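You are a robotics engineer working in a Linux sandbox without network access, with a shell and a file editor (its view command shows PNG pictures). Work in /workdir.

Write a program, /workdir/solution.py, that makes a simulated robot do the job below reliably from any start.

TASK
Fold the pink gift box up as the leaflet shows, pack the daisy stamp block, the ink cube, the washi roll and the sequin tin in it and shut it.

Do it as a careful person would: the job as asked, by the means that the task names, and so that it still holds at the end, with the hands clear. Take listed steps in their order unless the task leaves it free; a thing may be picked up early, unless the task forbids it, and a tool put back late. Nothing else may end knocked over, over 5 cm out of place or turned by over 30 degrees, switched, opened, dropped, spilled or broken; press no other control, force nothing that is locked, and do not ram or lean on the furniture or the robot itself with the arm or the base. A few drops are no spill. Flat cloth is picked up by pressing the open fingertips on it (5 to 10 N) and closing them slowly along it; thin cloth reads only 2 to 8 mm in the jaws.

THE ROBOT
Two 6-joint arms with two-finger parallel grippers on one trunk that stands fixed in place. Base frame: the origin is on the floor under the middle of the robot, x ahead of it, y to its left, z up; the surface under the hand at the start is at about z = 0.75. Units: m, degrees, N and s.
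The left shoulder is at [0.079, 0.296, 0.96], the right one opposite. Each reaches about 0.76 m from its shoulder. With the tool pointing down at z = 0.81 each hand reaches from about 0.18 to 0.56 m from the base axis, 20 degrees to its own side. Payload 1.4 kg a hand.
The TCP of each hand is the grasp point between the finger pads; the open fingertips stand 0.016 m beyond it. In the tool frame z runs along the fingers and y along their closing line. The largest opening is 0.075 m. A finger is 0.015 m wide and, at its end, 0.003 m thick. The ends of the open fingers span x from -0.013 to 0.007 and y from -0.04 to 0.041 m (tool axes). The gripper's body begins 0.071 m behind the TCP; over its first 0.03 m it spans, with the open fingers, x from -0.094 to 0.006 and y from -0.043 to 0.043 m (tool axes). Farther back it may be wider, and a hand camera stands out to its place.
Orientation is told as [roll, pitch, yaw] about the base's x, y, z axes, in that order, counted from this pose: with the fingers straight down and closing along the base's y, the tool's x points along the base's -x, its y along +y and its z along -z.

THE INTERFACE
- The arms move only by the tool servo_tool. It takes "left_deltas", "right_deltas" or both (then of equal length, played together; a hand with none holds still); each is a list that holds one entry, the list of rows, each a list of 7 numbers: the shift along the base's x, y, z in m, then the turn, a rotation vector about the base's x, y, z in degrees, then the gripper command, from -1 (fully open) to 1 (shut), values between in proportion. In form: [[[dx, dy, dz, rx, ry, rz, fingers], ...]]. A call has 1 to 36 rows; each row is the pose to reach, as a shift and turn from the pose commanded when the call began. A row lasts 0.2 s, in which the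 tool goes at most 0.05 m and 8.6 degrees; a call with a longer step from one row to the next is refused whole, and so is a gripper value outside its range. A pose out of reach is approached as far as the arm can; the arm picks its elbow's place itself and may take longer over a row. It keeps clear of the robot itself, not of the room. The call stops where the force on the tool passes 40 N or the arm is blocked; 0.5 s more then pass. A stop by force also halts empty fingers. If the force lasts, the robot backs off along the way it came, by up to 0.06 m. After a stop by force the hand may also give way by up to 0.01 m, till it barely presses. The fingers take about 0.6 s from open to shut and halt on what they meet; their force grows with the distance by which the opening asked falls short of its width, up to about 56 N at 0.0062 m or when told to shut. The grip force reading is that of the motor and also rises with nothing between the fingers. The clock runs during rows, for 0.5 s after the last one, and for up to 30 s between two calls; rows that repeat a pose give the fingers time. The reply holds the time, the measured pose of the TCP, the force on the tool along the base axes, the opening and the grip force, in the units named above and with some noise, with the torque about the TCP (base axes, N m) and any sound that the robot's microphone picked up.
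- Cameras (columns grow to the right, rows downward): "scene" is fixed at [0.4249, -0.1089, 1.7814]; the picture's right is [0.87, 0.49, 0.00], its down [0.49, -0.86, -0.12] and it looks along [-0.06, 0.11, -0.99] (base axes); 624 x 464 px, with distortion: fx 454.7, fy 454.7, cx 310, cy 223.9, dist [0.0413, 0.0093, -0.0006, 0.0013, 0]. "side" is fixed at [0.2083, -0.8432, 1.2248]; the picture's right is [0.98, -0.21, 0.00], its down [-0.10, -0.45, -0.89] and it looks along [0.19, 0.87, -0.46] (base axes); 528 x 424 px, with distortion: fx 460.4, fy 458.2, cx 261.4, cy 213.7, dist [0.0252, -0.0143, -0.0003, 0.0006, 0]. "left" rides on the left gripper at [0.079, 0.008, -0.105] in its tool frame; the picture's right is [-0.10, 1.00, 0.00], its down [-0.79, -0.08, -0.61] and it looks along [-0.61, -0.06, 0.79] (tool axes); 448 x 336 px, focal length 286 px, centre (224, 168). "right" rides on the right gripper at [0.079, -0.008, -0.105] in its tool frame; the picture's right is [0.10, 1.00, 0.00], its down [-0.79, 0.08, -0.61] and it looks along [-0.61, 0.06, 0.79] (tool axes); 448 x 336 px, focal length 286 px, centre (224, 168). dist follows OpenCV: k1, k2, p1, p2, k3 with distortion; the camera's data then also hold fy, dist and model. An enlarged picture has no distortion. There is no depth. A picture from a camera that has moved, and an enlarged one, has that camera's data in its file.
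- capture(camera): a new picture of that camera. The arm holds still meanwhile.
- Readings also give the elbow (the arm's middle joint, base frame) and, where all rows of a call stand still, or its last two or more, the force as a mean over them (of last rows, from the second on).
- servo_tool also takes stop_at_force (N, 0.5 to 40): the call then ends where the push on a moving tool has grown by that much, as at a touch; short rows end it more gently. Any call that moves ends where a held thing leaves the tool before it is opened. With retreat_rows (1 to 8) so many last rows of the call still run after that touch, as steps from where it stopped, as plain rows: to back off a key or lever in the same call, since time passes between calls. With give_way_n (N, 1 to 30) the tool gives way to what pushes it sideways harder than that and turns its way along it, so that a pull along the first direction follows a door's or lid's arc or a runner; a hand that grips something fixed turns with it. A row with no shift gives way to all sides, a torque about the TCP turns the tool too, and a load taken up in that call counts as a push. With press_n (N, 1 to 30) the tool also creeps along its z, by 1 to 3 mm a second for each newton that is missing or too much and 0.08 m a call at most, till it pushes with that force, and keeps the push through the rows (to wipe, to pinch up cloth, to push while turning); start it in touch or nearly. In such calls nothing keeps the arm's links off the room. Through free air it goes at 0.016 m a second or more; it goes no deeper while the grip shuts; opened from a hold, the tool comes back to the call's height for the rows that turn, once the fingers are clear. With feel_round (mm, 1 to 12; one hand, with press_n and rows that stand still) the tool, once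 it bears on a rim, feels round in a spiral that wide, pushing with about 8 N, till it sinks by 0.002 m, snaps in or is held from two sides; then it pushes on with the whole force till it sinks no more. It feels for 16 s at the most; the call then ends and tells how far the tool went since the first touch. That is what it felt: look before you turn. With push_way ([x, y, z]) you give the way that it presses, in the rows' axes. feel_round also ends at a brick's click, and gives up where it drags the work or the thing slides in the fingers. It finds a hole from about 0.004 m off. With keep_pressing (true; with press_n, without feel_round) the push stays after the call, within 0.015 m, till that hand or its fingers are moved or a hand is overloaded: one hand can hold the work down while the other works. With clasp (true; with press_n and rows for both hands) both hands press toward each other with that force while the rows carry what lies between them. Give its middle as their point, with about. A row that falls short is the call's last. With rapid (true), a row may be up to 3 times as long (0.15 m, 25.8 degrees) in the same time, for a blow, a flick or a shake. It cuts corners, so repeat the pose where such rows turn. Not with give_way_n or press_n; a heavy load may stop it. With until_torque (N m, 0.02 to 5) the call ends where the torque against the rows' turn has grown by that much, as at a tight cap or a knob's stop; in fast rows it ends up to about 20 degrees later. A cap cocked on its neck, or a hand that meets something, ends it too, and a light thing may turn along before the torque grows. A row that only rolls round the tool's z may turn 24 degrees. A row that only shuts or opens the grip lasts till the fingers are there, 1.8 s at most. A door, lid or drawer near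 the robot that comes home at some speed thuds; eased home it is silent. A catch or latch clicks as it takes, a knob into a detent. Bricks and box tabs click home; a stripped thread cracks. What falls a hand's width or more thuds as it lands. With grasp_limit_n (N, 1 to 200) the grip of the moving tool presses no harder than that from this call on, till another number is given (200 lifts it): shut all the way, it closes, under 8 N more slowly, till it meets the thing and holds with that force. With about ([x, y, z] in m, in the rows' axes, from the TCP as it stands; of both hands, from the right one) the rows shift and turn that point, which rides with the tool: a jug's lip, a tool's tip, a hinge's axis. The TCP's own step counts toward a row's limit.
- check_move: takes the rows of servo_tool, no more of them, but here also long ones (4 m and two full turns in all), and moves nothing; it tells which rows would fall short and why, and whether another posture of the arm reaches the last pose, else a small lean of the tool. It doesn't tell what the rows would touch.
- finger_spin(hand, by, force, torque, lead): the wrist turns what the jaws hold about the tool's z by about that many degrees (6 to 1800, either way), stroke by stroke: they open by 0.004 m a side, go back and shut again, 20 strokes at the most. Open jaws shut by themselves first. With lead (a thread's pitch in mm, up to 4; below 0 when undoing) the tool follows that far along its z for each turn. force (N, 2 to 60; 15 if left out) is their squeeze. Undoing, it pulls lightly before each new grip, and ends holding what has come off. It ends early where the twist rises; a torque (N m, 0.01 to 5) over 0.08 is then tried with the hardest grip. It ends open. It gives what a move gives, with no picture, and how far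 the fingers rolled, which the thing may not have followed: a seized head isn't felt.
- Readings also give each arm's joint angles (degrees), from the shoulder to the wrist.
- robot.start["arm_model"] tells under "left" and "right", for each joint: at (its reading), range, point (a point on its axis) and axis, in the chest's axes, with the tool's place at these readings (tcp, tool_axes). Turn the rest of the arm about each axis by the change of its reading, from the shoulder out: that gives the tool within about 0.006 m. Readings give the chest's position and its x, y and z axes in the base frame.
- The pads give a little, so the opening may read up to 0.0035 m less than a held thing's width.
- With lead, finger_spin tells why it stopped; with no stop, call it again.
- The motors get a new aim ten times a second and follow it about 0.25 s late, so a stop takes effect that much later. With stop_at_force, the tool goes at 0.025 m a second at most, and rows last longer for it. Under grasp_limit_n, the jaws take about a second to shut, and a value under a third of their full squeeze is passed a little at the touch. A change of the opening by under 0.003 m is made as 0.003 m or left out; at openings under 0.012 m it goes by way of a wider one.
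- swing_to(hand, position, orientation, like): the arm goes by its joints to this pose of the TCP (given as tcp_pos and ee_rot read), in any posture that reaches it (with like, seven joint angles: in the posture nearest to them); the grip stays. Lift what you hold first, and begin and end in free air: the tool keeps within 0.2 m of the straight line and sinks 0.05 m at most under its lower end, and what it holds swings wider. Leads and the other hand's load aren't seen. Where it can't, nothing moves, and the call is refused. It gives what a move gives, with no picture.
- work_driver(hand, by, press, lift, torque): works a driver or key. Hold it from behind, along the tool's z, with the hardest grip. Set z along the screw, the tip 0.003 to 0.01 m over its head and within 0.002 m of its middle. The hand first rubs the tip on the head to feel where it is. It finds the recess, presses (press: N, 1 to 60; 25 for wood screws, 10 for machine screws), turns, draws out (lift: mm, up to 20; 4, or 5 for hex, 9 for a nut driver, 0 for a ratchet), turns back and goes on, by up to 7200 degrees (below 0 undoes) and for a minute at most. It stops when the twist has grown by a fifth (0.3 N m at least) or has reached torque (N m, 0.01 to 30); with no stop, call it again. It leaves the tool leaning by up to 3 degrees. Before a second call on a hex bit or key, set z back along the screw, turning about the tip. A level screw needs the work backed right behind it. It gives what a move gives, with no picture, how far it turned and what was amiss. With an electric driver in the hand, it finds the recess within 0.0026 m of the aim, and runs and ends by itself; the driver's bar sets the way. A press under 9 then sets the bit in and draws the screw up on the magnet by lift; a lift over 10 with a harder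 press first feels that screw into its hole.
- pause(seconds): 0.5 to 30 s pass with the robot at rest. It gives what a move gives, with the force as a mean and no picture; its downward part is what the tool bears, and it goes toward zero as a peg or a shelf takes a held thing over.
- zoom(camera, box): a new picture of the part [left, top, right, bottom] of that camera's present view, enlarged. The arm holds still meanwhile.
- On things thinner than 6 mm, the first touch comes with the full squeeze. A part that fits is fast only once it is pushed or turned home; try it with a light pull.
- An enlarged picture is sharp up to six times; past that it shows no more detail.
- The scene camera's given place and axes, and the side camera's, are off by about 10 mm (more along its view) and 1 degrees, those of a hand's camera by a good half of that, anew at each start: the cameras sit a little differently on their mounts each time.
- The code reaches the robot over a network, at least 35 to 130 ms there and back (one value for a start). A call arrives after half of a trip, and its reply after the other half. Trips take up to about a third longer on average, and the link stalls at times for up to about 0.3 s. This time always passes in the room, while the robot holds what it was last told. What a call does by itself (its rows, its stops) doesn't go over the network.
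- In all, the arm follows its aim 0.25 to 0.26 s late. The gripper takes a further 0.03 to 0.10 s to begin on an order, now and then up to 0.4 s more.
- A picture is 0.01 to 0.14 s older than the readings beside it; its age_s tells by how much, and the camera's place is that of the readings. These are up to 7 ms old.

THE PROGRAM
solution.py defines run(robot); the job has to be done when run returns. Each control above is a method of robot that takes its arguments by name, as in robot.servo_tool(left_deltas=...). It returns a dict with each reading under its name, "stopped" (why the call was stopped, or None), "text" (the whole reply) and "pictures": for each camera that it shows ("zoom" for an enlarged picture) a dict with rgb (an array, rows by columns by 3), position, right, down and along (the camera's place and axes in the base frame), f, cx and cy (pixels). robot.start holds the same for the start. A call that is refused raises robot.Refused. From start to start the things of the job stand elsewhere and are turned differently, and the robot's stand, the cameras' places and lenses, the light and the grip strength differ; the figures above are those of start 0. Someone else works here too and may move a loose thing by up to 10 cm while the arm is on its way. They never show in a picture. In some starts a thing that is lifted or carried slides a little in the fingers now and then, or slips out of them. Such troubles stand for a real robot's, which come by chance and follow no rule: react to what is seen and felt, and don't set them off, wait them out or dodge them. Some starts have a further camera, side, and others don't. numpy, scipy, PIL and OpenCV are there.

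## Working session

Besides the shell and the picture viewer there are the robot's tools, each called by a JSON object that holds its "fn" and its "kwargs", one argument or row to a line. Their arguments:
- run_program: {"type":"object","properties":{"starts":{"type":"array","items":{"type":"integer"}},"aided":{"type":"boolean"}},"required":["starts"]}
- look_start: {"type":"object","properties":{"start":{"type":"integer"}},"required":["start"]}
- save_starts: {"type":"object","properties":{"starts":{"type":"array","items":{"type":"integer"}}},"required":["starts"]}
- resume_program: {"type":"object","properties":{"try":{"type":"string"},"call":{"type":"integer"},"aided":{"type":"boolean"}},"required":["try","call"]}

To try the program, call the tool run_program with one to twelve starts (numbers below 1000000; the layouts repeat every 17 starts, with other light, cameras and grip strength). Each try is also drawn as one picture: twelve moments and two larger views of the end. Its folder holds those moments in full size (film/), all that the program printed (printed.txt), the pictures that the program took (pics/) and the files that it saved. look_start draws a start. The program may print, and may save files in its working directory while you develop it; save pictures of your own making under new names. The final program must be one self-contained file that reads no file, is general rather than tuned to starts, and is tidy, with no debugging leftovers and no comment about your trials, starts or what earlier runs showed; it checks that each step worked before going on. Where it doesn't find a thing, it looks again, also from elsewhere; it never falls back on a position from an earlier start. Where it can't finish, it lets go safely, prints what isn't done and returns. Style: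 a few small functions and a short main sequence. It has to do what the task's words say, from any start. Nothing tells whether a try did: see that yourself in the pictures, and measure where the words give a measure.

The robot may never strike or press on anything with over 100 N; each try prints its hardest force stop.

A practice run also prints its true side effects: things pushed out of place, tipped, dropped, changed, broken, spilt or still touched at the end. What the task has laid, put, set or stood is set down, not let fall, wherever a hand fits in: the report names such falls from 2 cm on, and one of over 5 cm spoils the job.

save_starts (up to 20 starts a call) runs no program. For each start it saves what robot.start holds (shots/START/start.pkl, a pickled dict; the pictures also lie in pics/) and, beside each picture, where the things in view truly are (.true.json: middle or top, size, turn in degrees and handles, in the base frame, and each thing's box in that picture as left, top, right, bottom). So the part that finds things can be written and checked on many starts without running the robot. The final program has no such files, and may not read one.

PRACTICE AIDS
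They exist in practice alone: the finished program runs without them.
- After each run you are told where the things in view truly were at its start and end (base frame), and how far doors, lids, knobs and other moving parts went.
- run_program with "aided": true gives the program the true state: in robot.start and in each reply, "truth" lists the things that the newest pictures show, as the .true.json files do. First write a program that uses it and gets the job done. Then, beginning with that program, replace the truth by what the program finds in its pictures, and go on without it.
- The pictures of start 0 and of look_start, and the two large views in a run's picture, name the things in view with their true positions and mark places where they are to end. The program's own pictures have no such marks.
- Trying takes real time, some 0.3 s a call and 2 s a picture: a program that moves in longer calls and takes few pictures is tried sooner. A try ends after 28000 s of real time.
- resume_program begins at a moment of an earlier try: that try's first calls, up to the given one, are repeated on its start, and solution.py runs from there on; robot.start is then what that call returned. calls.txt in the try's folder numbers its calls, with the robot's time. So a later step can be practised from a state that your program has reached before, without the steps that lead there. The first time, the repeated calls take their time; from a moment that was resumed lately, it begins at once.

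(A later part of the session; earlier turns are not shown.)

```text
truly, at the start (base frame, m): pink gift box middle [0.477, -0.131, 0.751], turned 176.0 degrees; daisy stamp block middle [0.346, 0.18, 0.768], turned 109.0 degrees; pink gift box inside top [0.477, -0.133, 0.753], turned 176.0 degrees; ink cube middle [0.326, 0.258, 0.768], turned 99.0 degrees; washi roll middle [0.433, 0.203, 0.768], turned -75.0 degrees; sequin tin middle [0.413, 0.281, 0.767], turned 115.0 degrees; pink gift box right side middle [0.357, -0.123, 0.751], turned to 0.0 degrees (shut 90.0, open 0.0); pink gift box right front ear middle [0.365, -0.011, 0.751], turned to -0.0 degrees (shut 90.0, open 0.0); order board middle [0.38, 0.231, 0.754], turned 105.0 degrees; pink gift box right back ear middle [0.349, -0.233, 0.751], turned to 0.0 degrees (shut 90.0, open 0.0); pink gift box front wall middle [0.485, -0.021, 0.751], turned to -0.0 degrees (shut 90.0, open 0.0); pink gift box wall top middle [0.487, 0.006, 0.751], turned to -0.0 degrees (shut 90.0, open 0.0); pink gift box inner wall middle [0.489, 0.033, 0.751], turned to 0.0 degrees (shut 90.0, open 0.0); pink gift box back wall middle [0.469, -0.242, 0.751], turned to -0.0 degrees (shut 90.0, open 0.0); pink gift box right lid wing middle [0.351, -0.342, 0.751], turned to 0.0 degrees (shut 90.0, open 0.0); pink gift box left side middle [0.597, -0.14, 0.751], turned to 0.0 degrees (shut 90.0, open 0.0)
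truly, at the end (base frame, m): pink gift box middle [0.368, -0.257, 0.751], turned 165.0 degrees; daisy stamp block middle [0.328, -0.27, 0.763], turned 76.0 degrees; pink gift box inside top [0.368, -0.259, 0.753], turned 165.0 degrees; ink cube middle [0.473, -0.142, 0.76], turned -27.0 degrees; washi roll middle [0.435, 0.203, 0.768], turned -75.0 degrees; sequin tin middle [0.415, 0.28, 0.767], turned 115.0 degrees; pink gift box lid flap middle [0.301, -0.51, 0.88], turned to 73.4 degrees (shut 90.0, open 0.0); pink gift box right lid wing middle [0.231, -0.418, 0.837], turned to 93.0 degrees (shut 90.0, open 0.0); pink gift box lid middle [0.317, -0.448, 0.819], turned to -0.7 degrees (shut 90.0, open 0.0); pink gift box left lid wing middle [0.407, -0.465, 0.837], turned to 93.7 degrees (shut 90.0, open 0.0); pink gift box back wall middle [0.341, -0.361, 0.764], turned to 31.9 degrees (shut 90.0, open 0.0); pink gift box right back ear middle [0.279, -0.32, 0.776], turned to 90.4 degrees (shut 90.0, open 0.0); pink gift box left back ear middle [0.414, -0.357, 0.776], turned to 88.0 degrees (shut 90.0, open 0.0); pink gift box right side middle [0.274, -0.232, 0.776], turned to 89.0 degrees (shut 90.0, open 0.0); order board middle [0.381, 0.23, 0.754], turned 105.0 degrees; pink gift box left side middle [0.461, -0.282, 0.776], turned to 89.9 degrees (shut 90.0, open 0.0)
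truly, parts that move: pink gift box right side turns from 90 (shut) to 0 (open) degrees: 0 at the start, 0 to 141.9 on the way, 89 at the end; pink gift box right front ear turns from 90 (shut) to 0 (open) degrees: -0 at the start, -16.3 to 147.5 on the way, 89.6 at the end; pink gift box right back ear turns from 90 (shut) to 0 (open) degrees: 0 at the start, -16.3 to 152.4 on the way, 90.4 at the end; pink gift box front wall turns from 90 (shut) to 0 (open) degrees: -0 at the start, -0.1 to 90.9 on the way, 89.4 at the end; pink gift box wall top turns from 90 (shut) to 0 (open) degrees: -0 at the start, -0 to 97.8 on the way, 84.8 at the end; pink gift box inner wall turns from 90 (shut) to 0 (open) degrees: 0 at the start, 0 to 110.5 on the way, 94.3 at the end; pink gift box back wall turns from 90 (shut) to 0 (open) degrees: -0 at the start, -0.3 to 32.7 on the way, 31.9 at the end; pink gift box right lid wing turns from 90 (shut) to 0 (open) degrees: 0 at the start, 0 to 155.3 on the way, 93 at the end
Stopped: the ink cube is not in the box. Not done: packing, shutting the lid.

start 113: the program ran to its end; ended at 2049 s after 868 calls; force stops 0; side effects: none; picture: runs/124_start113/film.png
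truly, at the start (base frame, m): pink gift box middle [0.488, -0.3, 0.751], turned 168.0 degrees; daisy stamp block middle [0.515, 0.005, 0.768], turned 150.0 degrees; pink gift box inside top [0.488, -0.302, 0.753], turned 168.0 degrees; ink cube middle [0.449, 0.05, 0.768], turned 140.0 degrees; washi roll middle [0.565, 0.08, 0.768], turned -34.0 degrees; sequin tin middle [0.499, 0.125, 0.767], turned 156.0 degrees; pink gift box right side middle [0.37, -0.276, 0.751], turned to 0.0 degrees (shut 90.0, open 0.0); pink gift box right front ear middle [0.392, -0.165, 0.751], turned to -0.0 degrees (shut 90.0, open 0.0); pink gift box right back ear middle [0.348, -0.384, 0.751], turned to 0.0 degrees (shut 90.0, open 0.0); pink gift box front wall middle [0.51, -0.191, 0.751], turned to -0.0 degrees (shut 90.0, open 0.0); pink gift box back wall middle [0.466, -0.408, 0.751], turned to -0.0 degrees (shut 90.0, open 0.0); pink gift box wall top middle [0.516, -0.165, 0.751], turned to -0.0 degrees (shut 90.0, open 0.0); pink gift box inner wall middle [0.521, -0.138, 0.751], turned to 0.0 degrees (shut 90.0, open 0.0); pink gift box right lid wing middle [0.335, -0.493, 0.751], turned to 0.0 degrees (shut 90.0, open 0.0); pink gift box lid middle [0.444, -0.512, 0.751], turned to 0.0 degrees (shut 90.0, open 0.0); pink gift box left side middle [0.606, -0.324, 0.751], turned to 0.0 degrees (shut 90.0, open 0.0)
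truly, at the end (base frame, m): pink gift box middle [0.397, -0.134, 0.751], turned -179.0 degrees; daisy stamp block middle [0.357, -0.168, 0.763], turned 106.0 degrees; pink gift box inside top [0.397, -0.136, 0.753], turned -179.0 degrees; ink cube middle [0.44, -0.161, 0.763], turned 107.0 degrees; washi roll middle [0.358, -0.104, 0.763], turned -83.0 degrees; sequin tin middle [0.437, -0.107, 0.762], turned 127.0 degrees; pink gift box right back ear middle [0.329, -0.219, 0.776], turned to 89.4 degrees (shut 90.0, open 0.0); pink gift box back wall middle [0.399, -0.222, 0.776], turned to 87.3 degrees (shut 90.0, open 0.0); pink gift box left back ear middle [0.468, -0.216, 0.775], turned to 89.4 degrees (shut 90.0, open 0.0); pink gift box right lid wing middle [0.306, -0.139, 0.782], turned to 94.1 degrees (shut 90.0, open 0.0); pink gift box right side middle [0.3, -0.136, 0.776], turned to 89.7 degrees (shut 90.0, open 0.0); pink gift box lid middle [0.397, -0.141, 0.8], turned to 92.0 degrees (shut 90.0, open 0.0)
truly, parts that move: pink gift box right side turns from 90 (shut) to 0 (open) degrees: 0 at the start, 0 to 143.2 on the way, 89.7 at the end; pink gift box right front ear turns from 90 (shut) to 0 (open) degrees: -0 at the start, -20.1 to 148.2 on the way, 89.6 at the end; pink gift box right back ear turns from 90 (shut) to 0 (open) degrees: 0 at the start, -20.1 to 150.8 on the way, 89.4 at the end; pink gift box front wall turns from 90 (shut) to 0 (open) degrees: -0 at the start, -0.1 to 90.9 on the way, 89.4 at the end; pink gift box back wall turns from 90 (shut) to 0 (open) degrees: -0 at the start, -0.5 to 90.5 on the way, 87.3 at the end; pink gift box wall top turns from 90 (shut) to 0 (open) degrees: -0 at the start, -0 to 98.2 on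 the way, 92.5 at the end; pink gift box inner wall turns from 90 (shut) to 0 (open) degrees: 0 at the start, -1.2 to 109.7 on the way, 86.7 at the end; pink gift box right lid wing turns from 90 (shut) to 0 (open) degrees: 0 at the start, 0 to 158.4 on the way, 94.1 at the end
Stopped: the lid does not stay shut. Not done: shutting the lid.

start 114: the program ran to its end; ended at 1534 s after 648 calls; force stops 0; side effects: none; picture: runs/124_start114/film.png
truly, at the start (base frame, m): pink gift box middle [0.429, -0.187, 0.751], turned -170.0 degrees; daisy stamp block middle [0.428, 0.106, 0.768], turned 84.0 degrees; pink gift box inside top [0.429, -0.189, 0.753], turned -170.0 degrees; ink cube middle [0.442, 0.184, 0.768], turned 74.0 degrees; washi roll middle [0.517, 0.09, 0.768], turned -100.0 degrees; sequin tin middle [0.531, 0.169, 0.767], turned 90.0 degrees; pink gift box right front ear middle [0.291, -0.097, 0.751], turned to -0.0 degrees (shut 90.0, open 0.0); pink gift box right side middle [0.31, -0.208, 0.751], turned to 0.0 degrees (shut 90.0, open 0.0); pink gift box front wall middle [0.41, -0.078, 0.751], turned to -0.0 degrees (shut 90.0, open 0.0); pink gift box wall top middle [0.405, -0.051, 0.751], turned to -0.0 degrees (shut 90.0, open 0.0); pink gift box inner wall middle [0.401, -0.025, 0.751], turned to 0.0 degrees (shut 90.0, open 0.0); pink gift box right back ear middle [0.329, -0.316, 0.751], turned to 0.0 degrees (shut 90.0, open 0.0); pink gift box back wall middle [0.448, -0.296, 0.751], turned to -0.0 degrees (shut 90.0, open 0.0); pink gift box left front ear middle [0.528, -0.056, 0.751], turned to -0.0 degrees (shut 90.0, open 0.0); pink gift box left side middle [0.548, -0.166, 0.751], turned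 to 0.0 degrees (shut 90.0, open 0.0); pink gift box left back ear middle [0.567, -0.275, 0.751], turned to 0.0 degrees (shut 90.0, open 0.0)
truly, at the end (base frame, m): pink gift box middle [0.392, -0.141, 0.751], turned -177.0 degrees; daisy stamp block middle [0.354, -0.174, 0.763], turned 18.0 degrees; pink gift box inside top [0.392, -0.143, 0.753], turned -177.0 degrees; ink cube middle [0.433, -0.165, 0.763], turned 18.0 degrees; washi roll middle [0.35, -0.117, 0.763], turned -159.0 degrees; sequin tin middle [0.432, -0.113, 0.762], turned 61.0 degrees; pink gift box right back ear middle [0.326, -0.227, 0.776], turned to 89.4 degrees (shut 90.0, open 0.0); pink gift box back wall middle [0.396, -0.228, 0.776], turned to 87.6 degrees (shut 90.0, open 0.0); pink gift box left back ear middle [0.465, -0.221, 0.776], turned to 89.4 degrees (shut 90.0, open 0.0); pink gift box right lid wing middle [0.302, -0.149, 0.778], turned to 93.8 degrees (shut 90.0, open 0.0); pink gift box right side middle [0.296, -0.145, 0.776], turned to 89.6 degrees (shut 90.0, open 0.0); pink gift box lid middle [0.392, -0.148, 0.796], turned to 94.7 degrees (shut 90.0, open 0.0)
truly, parts that move: pink gift box right front ear turns from 90 (shut) to 0 (open) degrees: -0 at the start, -21.5 to 150.9 on the way, 89.6 at the end; pink gift box right side turns from 90 (shut) to 0 (open) degrees: 0 at the start, 0 to 143.7 on the way, 89.6 at the end; pink gift box front wall turns from 90 (shut) to 0 (open) degrees: -0 at the start, -0.1 to 90.8 on the way, 89.4 at the end; pink gift box wall top turns from 90 (shut) to 0 (open) degrees: -0 at the start, -0 to 98.5 on the way, 93.3 at the end; pink gift box inner wall turns from 90 (shut) to 0 (open) degrees: 0 at the start, -1.3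 to 109.3 on the way, 85.8 at the end; pink gift box right back ear turns from 90 (shut) to 0 (open) degrees: 0 at the start, -21.5 to 150.2 on the way, 89.4 at the end; pink gift box back wall turns from 90 (shut) to 0 (open) degrees: -0 at the start, -0.3 to 90.5 on the way, 87.6 at the end; pink gift box left front ear turns from 90 (shut) to 0 (open) degrees: -0 at the start, -13.5 to 151.1 on the way, 89.6 at the end
The box is folded, packed and shut.

start 115: the program ran to its end; ended at 1435 s after 610 calls; force stops 0; side effects: none; picture: runs/124_start115/film.png
truly, at the start (base frame, m): pink gift box middle [0.449, -0.085, 0.751], turned 168.0 degrees; daisy stamp block middle [0.365, 0.349, 0.768], turned -26.0 degrees; pink gift box inside top [0.448, -0.086, 0.753], turned 168.0 degrees; ink cube middle [0.434, 0.309, 0.768], turned -36.0 degrees; washi roll middle [0.32, 0.272, 0.768], turned 150.0 degrees; sequin tin middle [0.389, 0.231, 0.767], turned -20.0 degrees; order board middle [0.377, 0.29, 0.754], turned -30.0 degrees; pink gift box right side middle [0.331, -0.059, 0.751], turned to 0.0 degrees (shut 90.0, open 0.0); pink gift box right front ear middle [0.355, 0.05, 0.751], turned to -0.0 degrees (shut 90.0, open 0.0); pink gift box right back ear middle [0.308, -0.167, 0.751], turned to 0.0 degrees (shut 90.0, open 0.0); pink gift box front wall middle [0.472, 0.023, 0.751], turned to -0.0 degrees (shut 90.0, open 0.0); pink gift box wall top middle [0.478, 0.05, 0.751], turned to -0.0 degrees (shut 90.0, open 0.0); pink gift box back wall middle [0.425, -0.193, 0.751], turned to -0.0 degrees (shut 90.0, open 0.0); pink gift box inner wall middle [0.484, 0.077, 0.751], turned to -0.0 degrees (shut 90.0,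 open 0.0); pink gift box right lid wing middle [0.294, -0.276, 0.751], turned to 0.0 degrees (shut 90.0, open 0.0); pink gift box lid middle [0.403, -0.296, 0.751], turned to 0.0 degrees (shut 90.0, open 0.0)
truly, at the end (base frame, m): pink gift box middle [0.385, -0.135, 0.751], turned 180.0 degrees; daisy stamp block middle [0.345, -0.159, 0.763], turned -90.0 degrees; pink gift box inside top [0.385, -0.136, 0.753], turned 180.0 degrees; ink cube middle [0.423, -0.161, 0.763], turned -60.0 degrees; washi roll middle [0.346, -0.092, 0.763], turned 79.0 degrees; sequin tin middle [0.424, -0.101, 0.762], turned -77.0 degrees; order board middle [0.378, 0.29, 0.754], turned -31.0 degrees; pink gift box right back ear middle [0.316, -0.218, 0.776], turned to 89.4 degrees (shut 90.0, open 0.0); pink gift box back wall middle [0.385, -0.222, 0.776], turned to 87.5 degrees (shut 90.0, open 0.0); pink gift box left back ear middle [0.455, -0.219, 0.776], turned to 89.4 degrees (shut 90.0, open 0.0)
truly, parts that move: pink gift box right side turns from 90 (shut) to 0 (open) degrees: 0 at the start, 0 to 146.5 on the way, 89.8 at the end; pink gift box right front ear turns from 90 (shut) to 0 (open) degrees: -0 at the start, -27.9 to 144.7 on the way, 89.6 at the end; pink gift box right back ear turns from 90 (shut) to 0 (open) degrees: 0 at the start, -27.9 to 152.1 on the way, 89.4 at the end; pink gift box front wall turns from 90 (shut) to 0 (open) degrees: -0 at the start, -0.1 to 90.9 on the way, 89.4 at the end; pink gift box wall top turns from 90 (shut) to 0 (open) degrees: -0 at the start, -0 to 98.3 on the way, 94.1 at the end; pink gift box back wall turns from 90 (shut) to 0 (open) degrees: -0 at the start, -0.2 to 90.5 on the way, 87.5 at the end;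 pink gift box inner wall turns from 90 (shut) to 0 (open) degrees: -0 at the start, -0 to 109 on the way, 85.1 at the end; pink gift box right lid wing turns from 90 (shut) to 0 (open) degrees: 0 at the start, 0 to 155.5 on the way, 92.7 at the end
The box is folded, packed and shut.

start 116: the program ran to its end; ended at 1891 s after 797 calls; force stops 0; side effects: none; picture: runs/124_start116/film.png
truly, at the start (base frame, m): pink gift box middle [0.51, -0.159, 0.751], turned 166.0 degrees; daisy stamp block middle [0.635, 0.144, 0.768], turned -128.0 degrees; pink gift box inside top [0.509, -0.16, 0.753], turned 166.0 degrees; ink cube middle [0.581, 0.085, 0.768], turned -138.0 degrees; washi roll middle [0.568, 0.205, 0.768], turned 48.0 degrees; sequin tin middle [0.514, 0.145, 0.767], turned -122.0 degrees; pink gift box right side middle [0.393, -0.129, 0.751], turned to 0.0 degrees (shut 90.0, open 0.0); pink gift box right front ear middle [0.421, -0.02, 0.751], turned to -0.0 degrees (shut 90.0, open 0.0); pink gift box right back ear middle [0.366, -0.236, 0.751], turned to 0.0 degrees (shut 90.0, open 0.0); pink gift box front wall middle [0.537, -0.051, 0.751], turned to -0.0 degrees (shut 90.0, open 0.0); pink gift box back wall middle [0.483, -0.266, 0.751], turned to -0.0 degrees (shut 90.0, open 0.0); pink gift box right lid wing middle [0.349, -0.344, 0.751], turned to 0.0 degrees (shut 90.0, open 0.0); pink gift box wall top middle [0.544, -0.025, 0.751], turned to -0.0 degrees (shut 90.0, open 0.0); pink gift box inner wall middle [0.55, 0.001, 0.751], turned to 0.0 degrees (shut 90.0, open 0.0); pink gift box lid middle [0.457, -0.368, 0.751], turned to 0.0 degrees (shut 90.0, open 0.0); pink gift box left side middle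 [0.627, -0.188, 0.751], turned to 0.0 degrees (shut 90.0, open 0.0)
truly, at the end (base frame, m): pink gift box middle [0.396, -0.135, 0.751], turned -178.0 degrees; daisy stamp block middle [0.358, -0.171, 0.763], turned -177.0 degrees; pink gift box inside top [0.396, -0.136, 0.753], turned -178.0 degrees; ink cube middle [0.436, -0.163, 0.763], turned -163.0 degrees; washi roll middle [0.357, -0.106, 0.763], turned -20.0 degrees; sequin tin middle [0.434, -0.105, 0.762], turned -167.0 degrees; pink gift box right back ear middle [0.329, -0.22, 0.776], turned to 89.4 degrees (shut 90.0, open 0.0); pink gift box back wall middle [0.399, -0.222, 0.776], turned to 87.5 degrees (shut 90.0, open 0.0); pink gift box left back ear middle [0.468, -0.216, 0.776], turned to 89.4 degrees (shut 90.0, open 0.0); pink gift box right lid wing middle [0.305, -0.142, 0.777], turned to 92.7 degrees (shut 90.0, open 0.0); pink gift box right side middle [0.3, -0.137, 0.776], turned to 89.7 degrees (shut 90.0, open 0.0)
truly, parts that move: pink gift box right side turns from 90 (shut) to 0 (open) degrees: 0 at the start, 0 to 143.7 on the way, 89.7 at the end; pink gift box right front ear turns from 90 (shut) to 0 (open) degrees: -0 at the start, -21.3 to 144.2 on the way, 89.6 at the end; pink gift box right back ear turns from 90 (shut) to 0 (open) degrees: 0 at the start, -21.3 to 152.7 on the way, 89.4 at the end; pink gift box front wall turns from 90 (shut) to 0 (open) degrees: -0 at the start, -0.1 to 90.8 on the way, 89.4 at the end; pink gift box back wall turns from 90 (shut) to 0 (open) degrees: -0 at the start, -0.4 to 90.5 on the way, 87.5 at the end; pink gift box right lid wing turns from 90 (shut) to 0 (open) degrees: 0 at the start, 0 to 155.1 on the way, 92.7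 at the end; pink gift box wall top turns from 90 (shut) to 0 (open) degrees: -0 at the start, -0 to 98.5 on the way, 93.5 at the end; pink gift box inner wall turns from 90 (shut) to 0 (open) degrees: 0 at the start, -1.2 to 109.6 on the way, 85.6 at the end
Stopped: the lid does not stay shut. Not done: shutting the lid.

start 117: the program ran to its end; ended at 1559 s after 657 calls; force stops 0; side effects: none; picture: runs/124_start117/film.png
truly, at the start (base frame, m): pink gift box middle [0.419, -0.158, 0.751], turned 166.0 degrees; daisy stamp block middle [0.421, 0.173, 0.768], turned -105.0 degrees; pink gift box inside top [0.419, -0.159, 0.753], turned 166.0 degrees; ink cube middle [0.396, 0.097, 0.768], turned -115.0 degrees; washi roll middle [0.336, 0.201, 0.768], turned 71.0 degrees; sequin tin middle [0.311, 0.126, 0.767], turned -99.0 degrees; pink gift box right side middle [0.302, -0.128, 0.751], turned to 0.0 degrees (shut 90.0, open 0.0); pink gift box right front ear middle [0.33, -0.019, 0.751], turned to -0.0 degrees (shut 90.0, open 0.0); order board middle [0.366, 0.149, 0.754], turned -109.0 degrees; pink gift box right back ear middle [0.276, -0.235, 0.751], turned to 0.0 degrees (shut 90.0, open 0.0); pink gift box front wall middle [0.446, -0.05, 0.751], turned to -0.0 degrees (shut 90.0, open 0.0); pink gift box back wall middle [0.393, -0.265, 0.751], turned to -0.0 degrees (shut 90.0, open 0.0); pink gift box wall top middle [0.453, -0.024, 0.751], turned to -0.0 degrees (shut 90.0, open 0.0); pink gift box inner wall middle [0.46, 0.002, 0.751], turned to 0.0 degrees (shut 90.0, open 0.0); pink gift box right lid wing middle [0.259, -0.344, 0.751], turned to 0.0 degrees (shut 90.0, open 0.0); pink gift box left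 side middle [0.537, -0.187, 0.751], turned to 0.0 degrees (shut 90.0, open 0.0)
truly, at the end (base frame, m): pink gift box middle [0.385, -0.147, 0.751], turned -179.0 degrees; daisy stamp block middle [0.343, -0.174, 0.763], turned -163.0 degrees; pink gift box inside top [0.385, -0.149, 0.753], turned -179.0 degrees; ink cube middle [0.425, -0.173, 0.763], turned -163.0 degrees; washi roll middle [0.344, -0.105, 0.763], turned 15.0 degrees; sequin tin middle [0.42, -0.113, 0.762], turned -107.0 degrees; pink gift box right back ear middle [0.317, -0.232, 0.776], turned to 89.4 degrees (shut 90.0, open 0.0); pink gift box back wall middle [0.387, -0.234, 0.776], turned to 87.7 degrees (shut 90.0, open 0.0); pink gift box left back ear middle [0.456, -0.229, 0.776], turned to 89.4 degrees (shut 90.0, open 0.0); pink gift box right lid wing middle [0.294, -0.154, 0.778], turned to 94.4 degrees (shut 90.0, open 0.0); pink gift box right side middle [0.288, -0.149, 0.776], turned to 89.6 degrees (shut 90.0, open 0.0)
truly, parts that move: pink gift box right side turns from 90 (shut) to 0 (open) degrees: 0 at the start, 0 to 141 on the way, 89.6 at the end; pink gift box right front ear turns from 90 (shut) to 0 (open) degrees: -0 at the start, -13.6 to 149.3 on the way, 89.6 at the end; pink gift box right back ear turns from 90 (shut) to 0 (open) degrees: 0 at the start, -13.6 to 149.2 on the way, 89.4 at the end; pink gift box front wall turns from 90 (shut) to 0 (open) degrees: -0 at the start, -0.1 to 91.1 on the way, 89.4 at the end; pink gift box back wall turns from 90 (shut) to 0 (open) degrees: -0 at the start, -0.4 to 90.5 on the way, 87.7 at the end; pink gift box wall top turns from 90 (shut) to 0 (open) degrees: -0 at the start, -0 to 97.9 on the way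, 91.2 at the end; pink gift box inner wall turns from 90 (shut) to 0 (open) degrees: 0 at the start, -0.1 to 111.4 on the way, 88 at the end; pink gift box right lid wing turns from 90 (shut) to 0 (open) degrees: 0 at the start, 0 to 158.2 on the way, 94.4 at the end
The box is folded, packed and shut.
```

```bash
cd /workdir && ls runs/124_start112 && ls runs/124_start112/pics | wc -l && cat endm.py && python3 - 124 < endm.py
```

```text
calls.txt
film
film.png
pics
printed.txt
solution.py
294
import pickle,cv2,numpy as np,glob,sys
ims=[]
for r in sorted(glob.glob(f'/workdir/runs/{sys.argv[1]}_*')):
    row=[]
    for pat in ('zoom','left'):
        f=sorted(glob.glob(f'{r}/pics/*_{pat}.png'),key=lambda s:int(s.split('/')[-1].split('_')[0]))[-1]
        im=cv2.imread(f); im=cv2.resize(im,(330,280),interpolation=cv2.INTER_AREA); row.append(im)
    im=np.hstack(row); cv2.putText(im,r.split('start')[-1],(5,22),0,0.8,(0,255,255),2); ims.append(im)
while len(ims)%3: ims.append(0*ims[0])
cv2.imwrite('/workdir/v1.png',np.vstack([np.hstack(ims[i:i+3]) for i in range(0,len(ims),3)]))
```

View /workdir/v1.png

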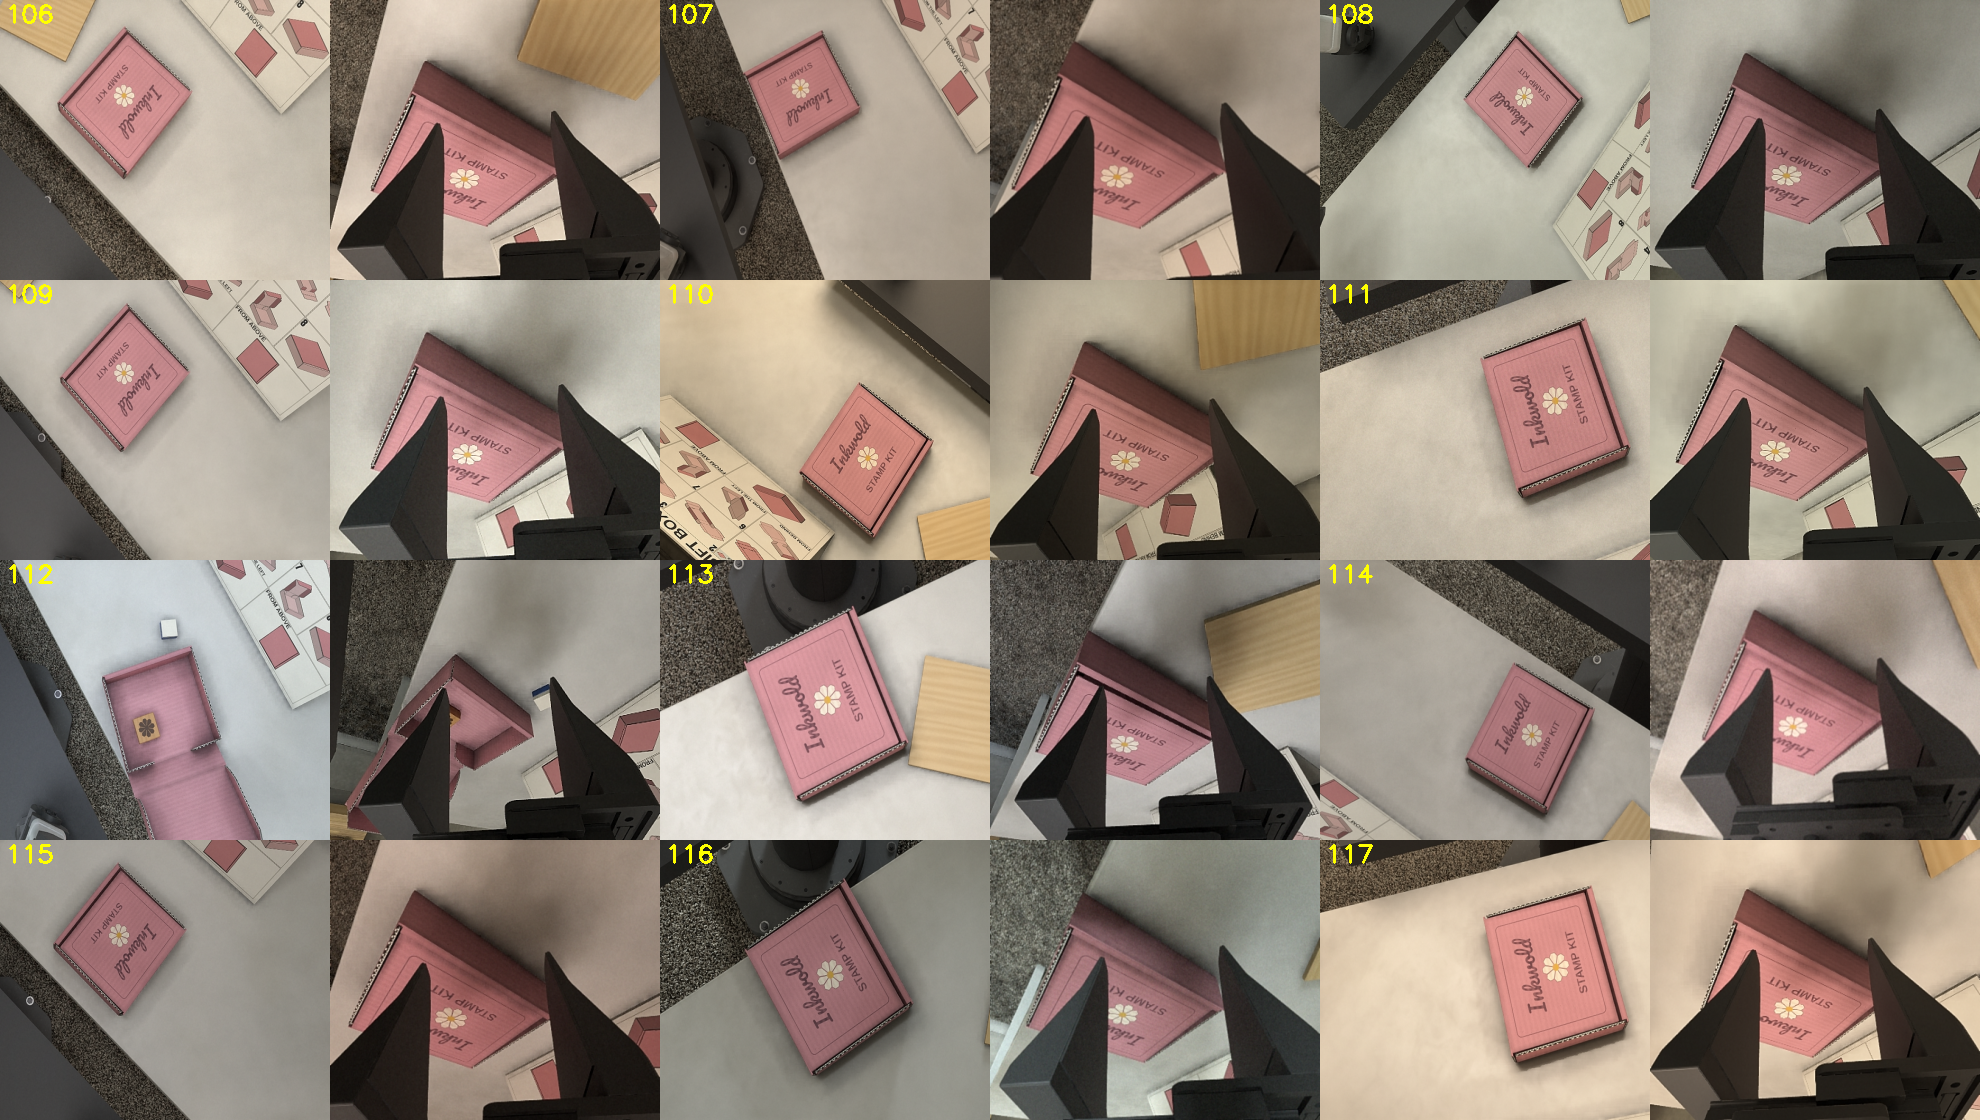

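```bash
cd /workdir && grep -n "^def \|^class " src/e_steps.py && wc -l src/*.py
```

```text
9:def reaching(heading, out=25):
14:def viewpoint(arm, target, out=10, sideways=0, spin=0, height=100):
24:def peer(bench, arm, target, height=100):
32:def inspect(bench, arm, name, target, height=100):
40:def look_afresh(bench, name):
51:def until(bench, done, attempt, complaint, tries=3, crease=None):
65:def true_up(bench, arm, targets):
76:def survey(bench):
88:def prepare(bench):
95:def hold(bench, arm, at, R, gap, force=27):
105:def drag(bench, arm, goal):
119:def carry(bench, arm, goal):
133:def move_box(bench, x, y, yaw, support=60, room=()):
168:def tilted(degrees, spin, heel=0):
173:def stand(arm, crease, foot, along, R, finger, sidestep):
182:def step_off(bench, name, foot, along, R):
195:def prise(bench, name, length, along, spin, heel):
206:def coax(bench, name, length, along, spin, heel):
216:def stroke(bench, name, length, along, spin, heel, roll, squeeze=CLAMP):
243:def lay_over(bench, name, length, along, spin, over):
261:def fold_up(bench, name, grasp, least, over, place, roll=40):
280:def fold_sides(bench):
289:def fold_lid_flaps(bench):
297:def sweep_ear(bench, arm, sx, sy):
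329:def fold_ear(bench, name):
347:def fold_ears(bench):
357:def toward(degrees):
361:def lean(degrees, out=22):
369:def raise_front(arm, first):
387:def raise_front_again(arm, first):
401:def roll_over(arm, first):
416:def click_tabs(arm):
450:def lift_inner_wall(bench):
459:def fold_front(bench):
478:def on_lid(back, lid, along, under=0):
484:def raise_back(bench):
521:def cargo(bench):
529:def free_spot(wish, covered):
536:def locate(bench, name):
555:def grasp(arm, name, thing, obstacles):
568:def pick(bench, name):
588:def put(bench, spot):
610:def pack(bench, name):
633:def pack_things(bench):
640:def hooked(tilt):
645:def behind_lid(back, lid):
650:def lower_lid(arm, lid, force):
657:def swing_lid_over(bench):
676:def tuck_flap(left, right):
692:def shut_lid(bench):
722:def run(robot):
   81 src/a_geom.py
  303 src/b_arm.py
   72 src/c_box.py
  363 src/d_eye.py
   78 src/dev.py
  732 src/e_steps.py
 1629 total
```

```bash
cd /workdir && sed -n 1,166p src/e_steps.py
```

```text
# ---------------------------------------------------------------- getting ready

UPRIGHT = 83  # the least angle of a side wall
HANDY = 390, -150, 0  # x, y and yaw of the box where both hands reach it and its lid well


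def reaching(heading, out=25):
    """The hand leans out along a heading and closes across it."""
    return turn(Z, heading) @ turn(Y, -out) @ DOWN


def viewpoint(arm, target, out=10, sideways=0, spin=0, height=100):
    """A pose of the hand from which its camera looks at a point."""
    for more in *range(0, 50, 5), *range(-5, -40, -5):
        R = turn(Z, arm.heading(target)) @ turn(Y, -out - more) @ turn(X, sideways) @ turn(Z, spin) @ DOWN
        camera, sight = R @ (82, 0, -122) + height * Z, R @ (-0.5, 0, 0.87)
        at = target - camera + sight * camera[2] / sight[2] + height * Z
        if at[0] > 230 and arm.reaches(pose(at, R)):
            return at, R


def peer(bench, arm, target, height=100):
    """A view of a point from the hand's camera."""
    found = viewpoint(arm, target, height=height)
    if found:
        arm.travel(np.eye(4), *found, 75, height=height)
    return bench.hand_view(arm)


def inspect(bench, arm, name, target, height=100):
    """Let go of the box and measure a crease from a hand and then, with the arms clear, from above."""
    bench.let_go()
    view = peer(bench, arm, apply(bench.place, target), height)
    arm.park()
    bench.look(name, view)


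def look_afresh(bench, name):
    """Find the box again: where it was, failing that anywhere on the table."""
    height = bench.card()[:, 2].max() + 70
    try:
        inspect(bench, bench.right, name, bench.middle(name or "base"), height)
    except Stuck:
        bench.let_go()
        bench.place = bench.search(bench.scene_view(), 32)
        inspect(bench, bench.left, name, 0 * Z, height)


def until(bench, done, attempt, complaint, tries=3, crease=None):
    """Repeat an attempt till its result is seen; after a mishap let go and look afresh."""
    for _ in range(tries):
        if done():
            return
        try:
            attempt()
        except Stuck:
            log('MISHAP', complaint, '|', traceback.format_exc().splitlines()[-1][17:], re.findall(r', in (\w+)', traceback.format_exc())[2:])  #dev
            look_afresh(bench, crease)
    if not done():
        raise Stuck(complaint)


def true_up(bench, arm, targets):
    leans = [(10, 0, 0), (15, -20, 50), (20, 0, 90), (5, 25, 40),
             (-10, 0, 0), (15, 20, -50), (20, 0, -90), (5, -25, -40)]

    def attempt():
        poses = [viewpoint(arm, apply(bench.place, y * Y), *angles) for y, angles in zip(targets * 4, leans)]
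        calibrate(bench, arm, filter(None, poses))

    until(bench, lambda: arm.errors.any(), attempt, f"the {arm.name} hand could not be trued up")


def survey(bench):
    """Find the blank and the free part of the table: from above, failing that with each hand's help."""
    bench.let_go()
    for arm in None, bench.right, bench.left:
        bench.place = bench.search(peer(bench, arm, 450 * X, 200) if arm else bench.scene_view())
        bench.let_go()
        with suppress(Stuck):
            find_blank(bench)
            return find_room(bench)
    raise Stuck("the flat box or the board was not found")


def prepare(bench):
    survey(bench)
    true_box(bench)  #dev
    true_up(bench, bench.right, (-130, 60, 90))
    true_up(bench, bench.left, (100, 130))


def hold(bench, arm, at, R, gap, force=27):
    """Press the card to the table with the fingertips, leaning out further where the reach is short."""
    axis = turn(Z, arm.heading(bench.place[:3, 3])) @ Y @ bench.place[:3, :3]
    R = arm.first_reachable(bench.place, [(*at, -8), (*at, 60)], (turn(axis, -out) @ R for out in range(0, 40, 4)))
    arm.travel(bench.place, (*at, 10), R, gap)
    arm.touch()
    arm.press(force)
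    show(bench, arm, 'hold')  #dev


def drag(bench, arm, goal):
    """Slide the flat blank by its centre of weight; that cannot turn it."""
    hold(bench, arm, (0, -60), reaching(arm.heading(goal[:3, 3]) - yaw_of(bench.place), 0), 4, 16)
    first, way = arm.aim()[:3, 3], apply(inv(bench.place), goal[:3, 3])
    arm.go(push=4.5 * way / norm(way) - 16 * Z)
    for t in [*np.linspace(0, 1, int(norm(way) / 10) + 2)[1:], 1, 1, 1, 1, 1]:
        if (first + way - arm.at()) @ way > 3 * norm(way):
            arm.follow(first + way * t, least=(-10, -10, -16), most=(10, 10, -16))
    show(bench, arm, 'dragged %s' % (arm.push @ arm.frame[:3, :3]).round())  #dev
    arm.plan(push=0 * Z).plan(first + way + 20 * Z).go(first + way + 80 * Z, gap=75)
    bench.place = goal
    bench.look(None, bench.hand_view(arm))


def carry(bench, arm, goal):
    """Slide the box by its far wall."""
    at = np.array([96.5, -20, 25])
    R = arm.first_reachable(bench.place, [at, at + 55 * Z], (tilted(-out, 90) for out in range(0, 30, 5)))
    arm.travel(bench.place, at, R, 70, height=bench.card()[:, 2].max() + 30)
    arm.settle(2)
    arm.go(gap=3, grip=0, squeeze=20)
    arm.frame = goal
    arm.go(at, R, grip=0, pace=8, squeeze=20)
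    arm.plan(gap=45).plan(at + 35 * Z).go(at + 55 * Z, gap=75)
    bench.place = goal
    bench.look(None, bench.hand_view(arm))


def move_box(bench, x, y, yaw, support=60, room=()):
    """Bring the box as near to a handy place as the table's edge, the leaflet and the board allow.

    `support` is how much table its middle needs toward the robot; `room` lists points that the fingers need.
    """
    flat, R = bench.angles["far side"] + bench.angles["near side"] < UPRIGHT, turn(Z, yaw)
    card = on_rim(panel_poses(np.eye(4), bench.angles))
    outline = np.vstack([card, *room])
    x += bench.right.offset((x - 100, y, 30))[0]
    x = max(min(x, bench.far - (outline @ R[0]).max()), bench.edge + support)
    for aside in range(0, 100, 5):
        goal = pose((x, y - aside, 0), R)
        swept = [apply(advance(bench.place, between(bench.place, goal) * t), card) for t in (0.4, 0.7)]
        if cdist(np.vstack([*swept, apply(goal, outline)])[:, :2], bench.board).min() > (20 if flat else 14):
            break
    log('goal', round(x), round(y - aside), round(yaw))  #dev

    def there():
        off, clear = between(bench.place, goal), apply(bench.place, outline)[:, 0].max() < bench.far + 8
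        roughly = flat or bench.angles["back"] > 15
        return clear and (norm(off[:3]) < 30 if roughly else norm(off[:3]) < 10 and abs(off[5]) < 3)

    def slide():
        bench.left.park()
        (drag if flat else carry)(bench, bench.right, goal)

    until(bench, there, slide, "the box could not be slid into reach", 5)


# ---------------------------------------------------------------- folding with one hand

HEELS = 0, 0, -2, 4, 2  # how far the fingertips are set on their heels, try by try
CLAMP = 16  # the squeeze that closes the fingers while they bear on the table
```

```bash
cd /workdir && sed -n 476,732p src/e_steps.py
```

```text
def on_lid(back, lid, along, under=0):
    """A point of the lid, so far along from its hinge and under its middle plane."""
    out = 180 - back - lid
    return HALF_CARD * Z - 86.5 * Y + 48.2 * toward(180 - back) + along * toward(out) + under * toward(out - 90)


def raise_back(bench):
    """Lift the lid by its flap, so that the back wall's crease takes a set."""
    arm = bench.right

    def grip(back, depth=20):
        flap = bench.angles["flap"]
        return on_lid(back, 0, 162.8 + depth * cos(flap), depth * sin(flap)), lean(flap + 0.72 * back - 78)

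    def attempt():
        first = bench.angles["back"]
        arm.travel(bench.place, *grip(first, 70), 34)
        hold(bench, bench.left, (0, 30), lean(22), 4)
        arm.go(*grip(first))
        arm.settle(2)
        arm.go(gap=3, grip=0, rows=4, squeeze=20)
        for back in np.linspace(first, 84, 9):
            arm.plan(*grip(back), push=1.2 * toward(90 - back), grip=0)
        arm.go(grip=0, rows=45, squeeze=20)
        show(bench, arm, 'up')  #dev
        for back in (75, 65, 55, 46):
            arm.plan(*grip(back), push=0 * Z, grip=0)
        arm.play(squeeze=20)
        arm.plan(gap=30).plan(*grip(46, 60)).go(grip(46, 60)[0] + 60 * Z)
        bench.angles["back"] = 35
        inspect(bench, bench.left, "back", 0 * Z)

    move_box(bench, *HANDY)
    until(bench, lambda: bench.angles["back"] > 22, attempt, "the back wall would not come up", 3, "back")


# ---------------------------------------------------------------- packing

GENTLY = dict(grip=0, squeeze=14)
SPOTS = dict(zip(THINGS, ((-38, -38), (42, -34), (-38, 20), (42, 20))))
FLOOR = GRID[:41, :36] - GRID[20, 17]


def cargo(bench):
    """The places on the box's floor that something covers."""
    bench.let_go()
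    view = bench.look()
    pink = from_above(view, view.pink, 20, apply(bench.place, FLOOR))
    return FLOOR[cv2.medianBlur(np.uint8(pink < np.median(pink) / 2), 3) > 0][:, :2]


def free_spot(wish, covered):
    """A place near the one wished for that keeps clear of the cargo, and of the walls where the flaps go in."""
    spots = np.mgrid[-50:51:2, -44:33:2].reshape(2, -1).T
    room = cdist(spots / (1.4, 1), covered / (1.4, 1)).min(1, initial=32)
    return spots[np.argmax(4 * room - norm(spots - wish, axis=1))]


def locate(bench, name):
    """Look for a thing from above, then from the hand. Returns its pose and what stands in the fingers' way."""
    def views():
        bench.let_go()
        yield bench.scene_view()
        for target in np.linspace((*bench.board.mean(0), 0), bench.place[:3, 3], 3):
            yield peer(bench, bench.left, target, 170)

    for view in views():
        things = {other: find_thing(bench, view, other) for other in THINGS}
        thing, card = things.pop(name), bench.card()
        if thing is not None:
            ring = [(23 * cos(angle), 23 * sin(angle), HEIGHT) for angle in range(0, 360, 20)]
            others = [apply(T, ring) for T in things.values() if T is not None]
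            return thing, np.vstack([card[card[:, 2] > 15], *others])
        log('NOTE not seen', name)  #dev
    raise Stuck(f"the {name} was not found")


def grasp(arm, name, thing, obstacles):
    """The place and turn of the hand round a thing: handy for the arm, the fingers clear of the obstacles."""
    def awkwardness(way):
        x, y, _ = apply(inv(pose(at, reaching(*way))), obstacles).T
        clearance = np.hypot(np.maximum(0, abs(x + 3) - 10), abs(y) - THINGS[name][0] / 2 - 14).min()
        return abs(way[0] - arm.heading(at) + 10) + 3 * way[1] - 12 * min(clearance, 12)

    at = thing[:3, 3] + 2 * Z
    headings = yaw_of(thing) + np.arange(-270, 180, 90 if name in SQUARE else 10)
    ways = sorted(((heading, out) for heading in headings for out in (25, 35)), key=awkwardness)
    return at, arm.first_reachable(np.eye(4), [at, at + 60 * Z], (reaching(*way) for way in ways))


def pick(bench, name):
    """Take a thing in the left hand, looking again on the way."""
    arm, width = bench.left, THINGS[name][0]
    thing, obstacles = locate(bench, name)
    at, R = grasp(arm, name, thing, obstacles)
    arm.travel(np.eye(4), at + 58 * Z - 10 * R[:, 2], R, 75)
    thing = find_thing(bench, bench.hand_view(arm), name)
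    log(name, at, thing is not None and thing[:3, 3], [(apply(bench.to_mine, world(t['centre'])), t['tilt']) for t in bench.robot.truth if t['name'] == name])  #dev
    if thing is None or norm(thing[:3, 3] - at) > 25:
        raise Stuck(f"the {name} has been moved")
    at, R = grasp(arm, name, thing, obstacles)
    arm.plan(at + 45 * Z, R, min(75, width + 28)).go(at, pace=8)
    if arm.at()[2] > at[2] + 10:
        raise Stuck(f"a finger came down on the {name}")
    arm.go(gap=width, rows=3, **GENTLY)
    show(bench, arm, 'took')  #dev
    if abs(arm.opening() - width) > 8:
        raise Stuck(f"the {name} is not held well")


def put(bench, spot):
    """Carry what is held low over the table and the front wall, and set it down in the box."""
    arm = bench.left
    R = arm.first_reachable(bench.place, [(*spot, 7), (*spot, 76)],
                            (reaching(heading, out) for out in (25, 31, 37) for heading in (-90, -75, -60)))
    arm.frame = bench.place
    x, y, _ = arm.aim()[:3, 3]
    approach = [(x, y, 45), (spot[0], 190, 45), (spot[0], 150, 76)] if y > 190 else [(x, y, 76)]
    for k, at in enumerate([*approach, (*spot, 76), (*spot, 16)]):
        try:
            arm.go(at, R if k else None, pace=18, **GENTLY)
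        except Stuck:
            arm.touch(**GENTLY)
            raise
        show(None, arm, 'way%d' % k)  #dev
        if arm.opening() < 15:
            raise Stuck("the thing has slipped out")
    arm.go((*spot, 5), push=-Z, pace=4, **GENTLY)
    show(None, arm, 'down')  #dev
    arm.plan(gap=arm.opening() + 12, push=0 * Z, rows=3).go((*spot, 80))


def pack(bench, name):
    """Go on till a thing has been set down in the box and is seen there."""
    def added():
        return (len(cargo(bench)) - len(before)) * CELL ** 2 > 400

    before = cargo(bench)
    log('cargo', len(before) * 16, before.min(0, initial=99), before.max(0, initial=-99))  #dev
    for _ in range(6):
        try:  #dev
            move_box(bench, *HANDY); pick(bench, name); put(bench, free_spot(SPOTS[name], before))  #dev
            if added(): return  #dev
        except Stuck as e: log('NOTE', e)  #dev
        continue  #dev
        with suppress(Stuck):
            move_box(bench, *HANDY)
            pick(bench, name)
            put(bench, free_spot(SPOTS[name], before))
            if added():
                return
    if not added():
        raise Stuck(f"the {name} is not in the box")


def pack_things(bench):
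    for name in THINGS:
        pack(bench, name)


# ---------------------------------------------------------------- shutting

def hooked(tilt):
    """One finger leans on the front wall's inner edge, its tip in the box: place, turn, opening."""
    return np.array([0, 78.4, 51.2]) - 10 * toward(90 - tilt), lean(tilt), (14 + 10 * sin(tilt)) / cos(tilt)


def behind_lid(back, lid):
    """Where the fingers push the lid. They slide down it as it goes over, which keeps the box from tipping."""
    return on_lid(back, lid, np.interp(back + lid, (34, 90, 120), (150, 126, 100)), -2)


def lower_lid(arm, lid, force):
    arm.follow(behind_lid(90, lid), lean(lid / 3 - 55), least=(0, -1, -force), most=(0, 4, 0))
    if lid in (12, 30, 60, 70, 76, 84): show(None, arm, lid)  #dev
    if arm.at()[2] - arm.aim()[2, 3] > 12:
        raise Stuck("the lid is caught")


def swing_lid_over(bench):
    """The left hand holds the front wall down while the right one pushes the lid up and over."""
    left, right, first, lid = bench.left, bench.right, bench.angles["back"], max(0, bench.angles["lid"])
    left.travel(bench.place, (0, 82, 62), lean(60), 42, -1)
    left.settle()
    left.touch()
    left.go(push=-20 * Z - 4 * Y)  # inward too, or the box tips over its front edge
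    show(bench, left, 'hold')  #dev
    if left.at()[2] < 44:
        raise Stuck("the finger has slipped off the front wall")
    right.travel(bench.place, on_lid(first, lid, 190 - lid, -20 - lid / 2), lean(lid / 3 - 55), 0, 1, height=230)
    right.plan(on_lid(first, lid, 150 - lid, -8))
    for back in np.linspace(first, 90, 7):
        right.plan(behind_lid(back, lid), push=toward(90 - back - lid))
    right.go(push=1.6 * Y - 0.6 * Z)
    for angle in np.arange(60, lid, -6)[::-1]:
        lower_lid(right, angle, 7)


def tuck_flap(left, right):
    """Guide the flap in behind the front wall, with a finger as a shoehorn."""
    left.go(push=0 * Z)
    left.go(*hooked(50), pace=5)
    show(None, left, 'horn')  #dev
    for lid in (64, 67, 70):
        lower_lid(right, lid, 1)
    for tilt in (42, 34, 26, 20):
        left.go(*hooked(tilt), pace=6)
    show(None, left, 'levered')  #dev
    for lid, tilt in ((73, 22), (76, 25), (79, 28), (82, 31), (84, 34)):
        left.go(*hooked(tilt))
        lower_lid(right, lid, 5)
    left.plan(gap=40).go(hooked(34)[0] + 70 * toward(56), pace=6)


def shut_lid(bench):
    left, right = bench.left, bench.right

    def down():
        return bench.angles["back"] + bench.angles["lid"]

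    def attempt():
        if down() < 70:
            move_box(bench, *HANDY)
        if down() < 160:
            swing_lid_over(bench)
            tuck_flap(left, right)
        else:
            right.travel(bench.place, on_lid(90, down() - 90, 100, -15), lean(-27), 0, 1)
        right.go(on_lid(90, 91, 100, -4), push=-4 * Z, pace=4)
        show(bench, right, 'pressed')  #dev
        bench.robot.pause(seconds=15)
        inspect(bench, left, "lid", 90 * Y)

    inspect(bench, left, "back", 0 * Z)
    until(bench, lambda: down() > 176, attempt, "the lid does not stay shut", 3, "lid")


# ---------------------------------------------------------------- the job

STEPS = {"finding the box": prepare, "folding the sides": fold_sides, "folding the ears": fold_ears,
         "locking the front wall": fold_front, "folding the lid's flaps": fold_lid_flaps,
         "raising the back wall": raise_back, "packing": pack_things, "shutting the lid": shut_lid}


def run(robot):
    bench, undone = Bench(robot), list(STEPS)
    try:
        while undone:
            STEPS[undone[0]](bench)
            undone.pop(0)
        print("The box is folded, packed and shut.")
    except Exception as trouble:
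        print(f"Stopped: {trouble}. Not done: {', '.join(undone)}.")
    finally:
        bench.let_go()
```

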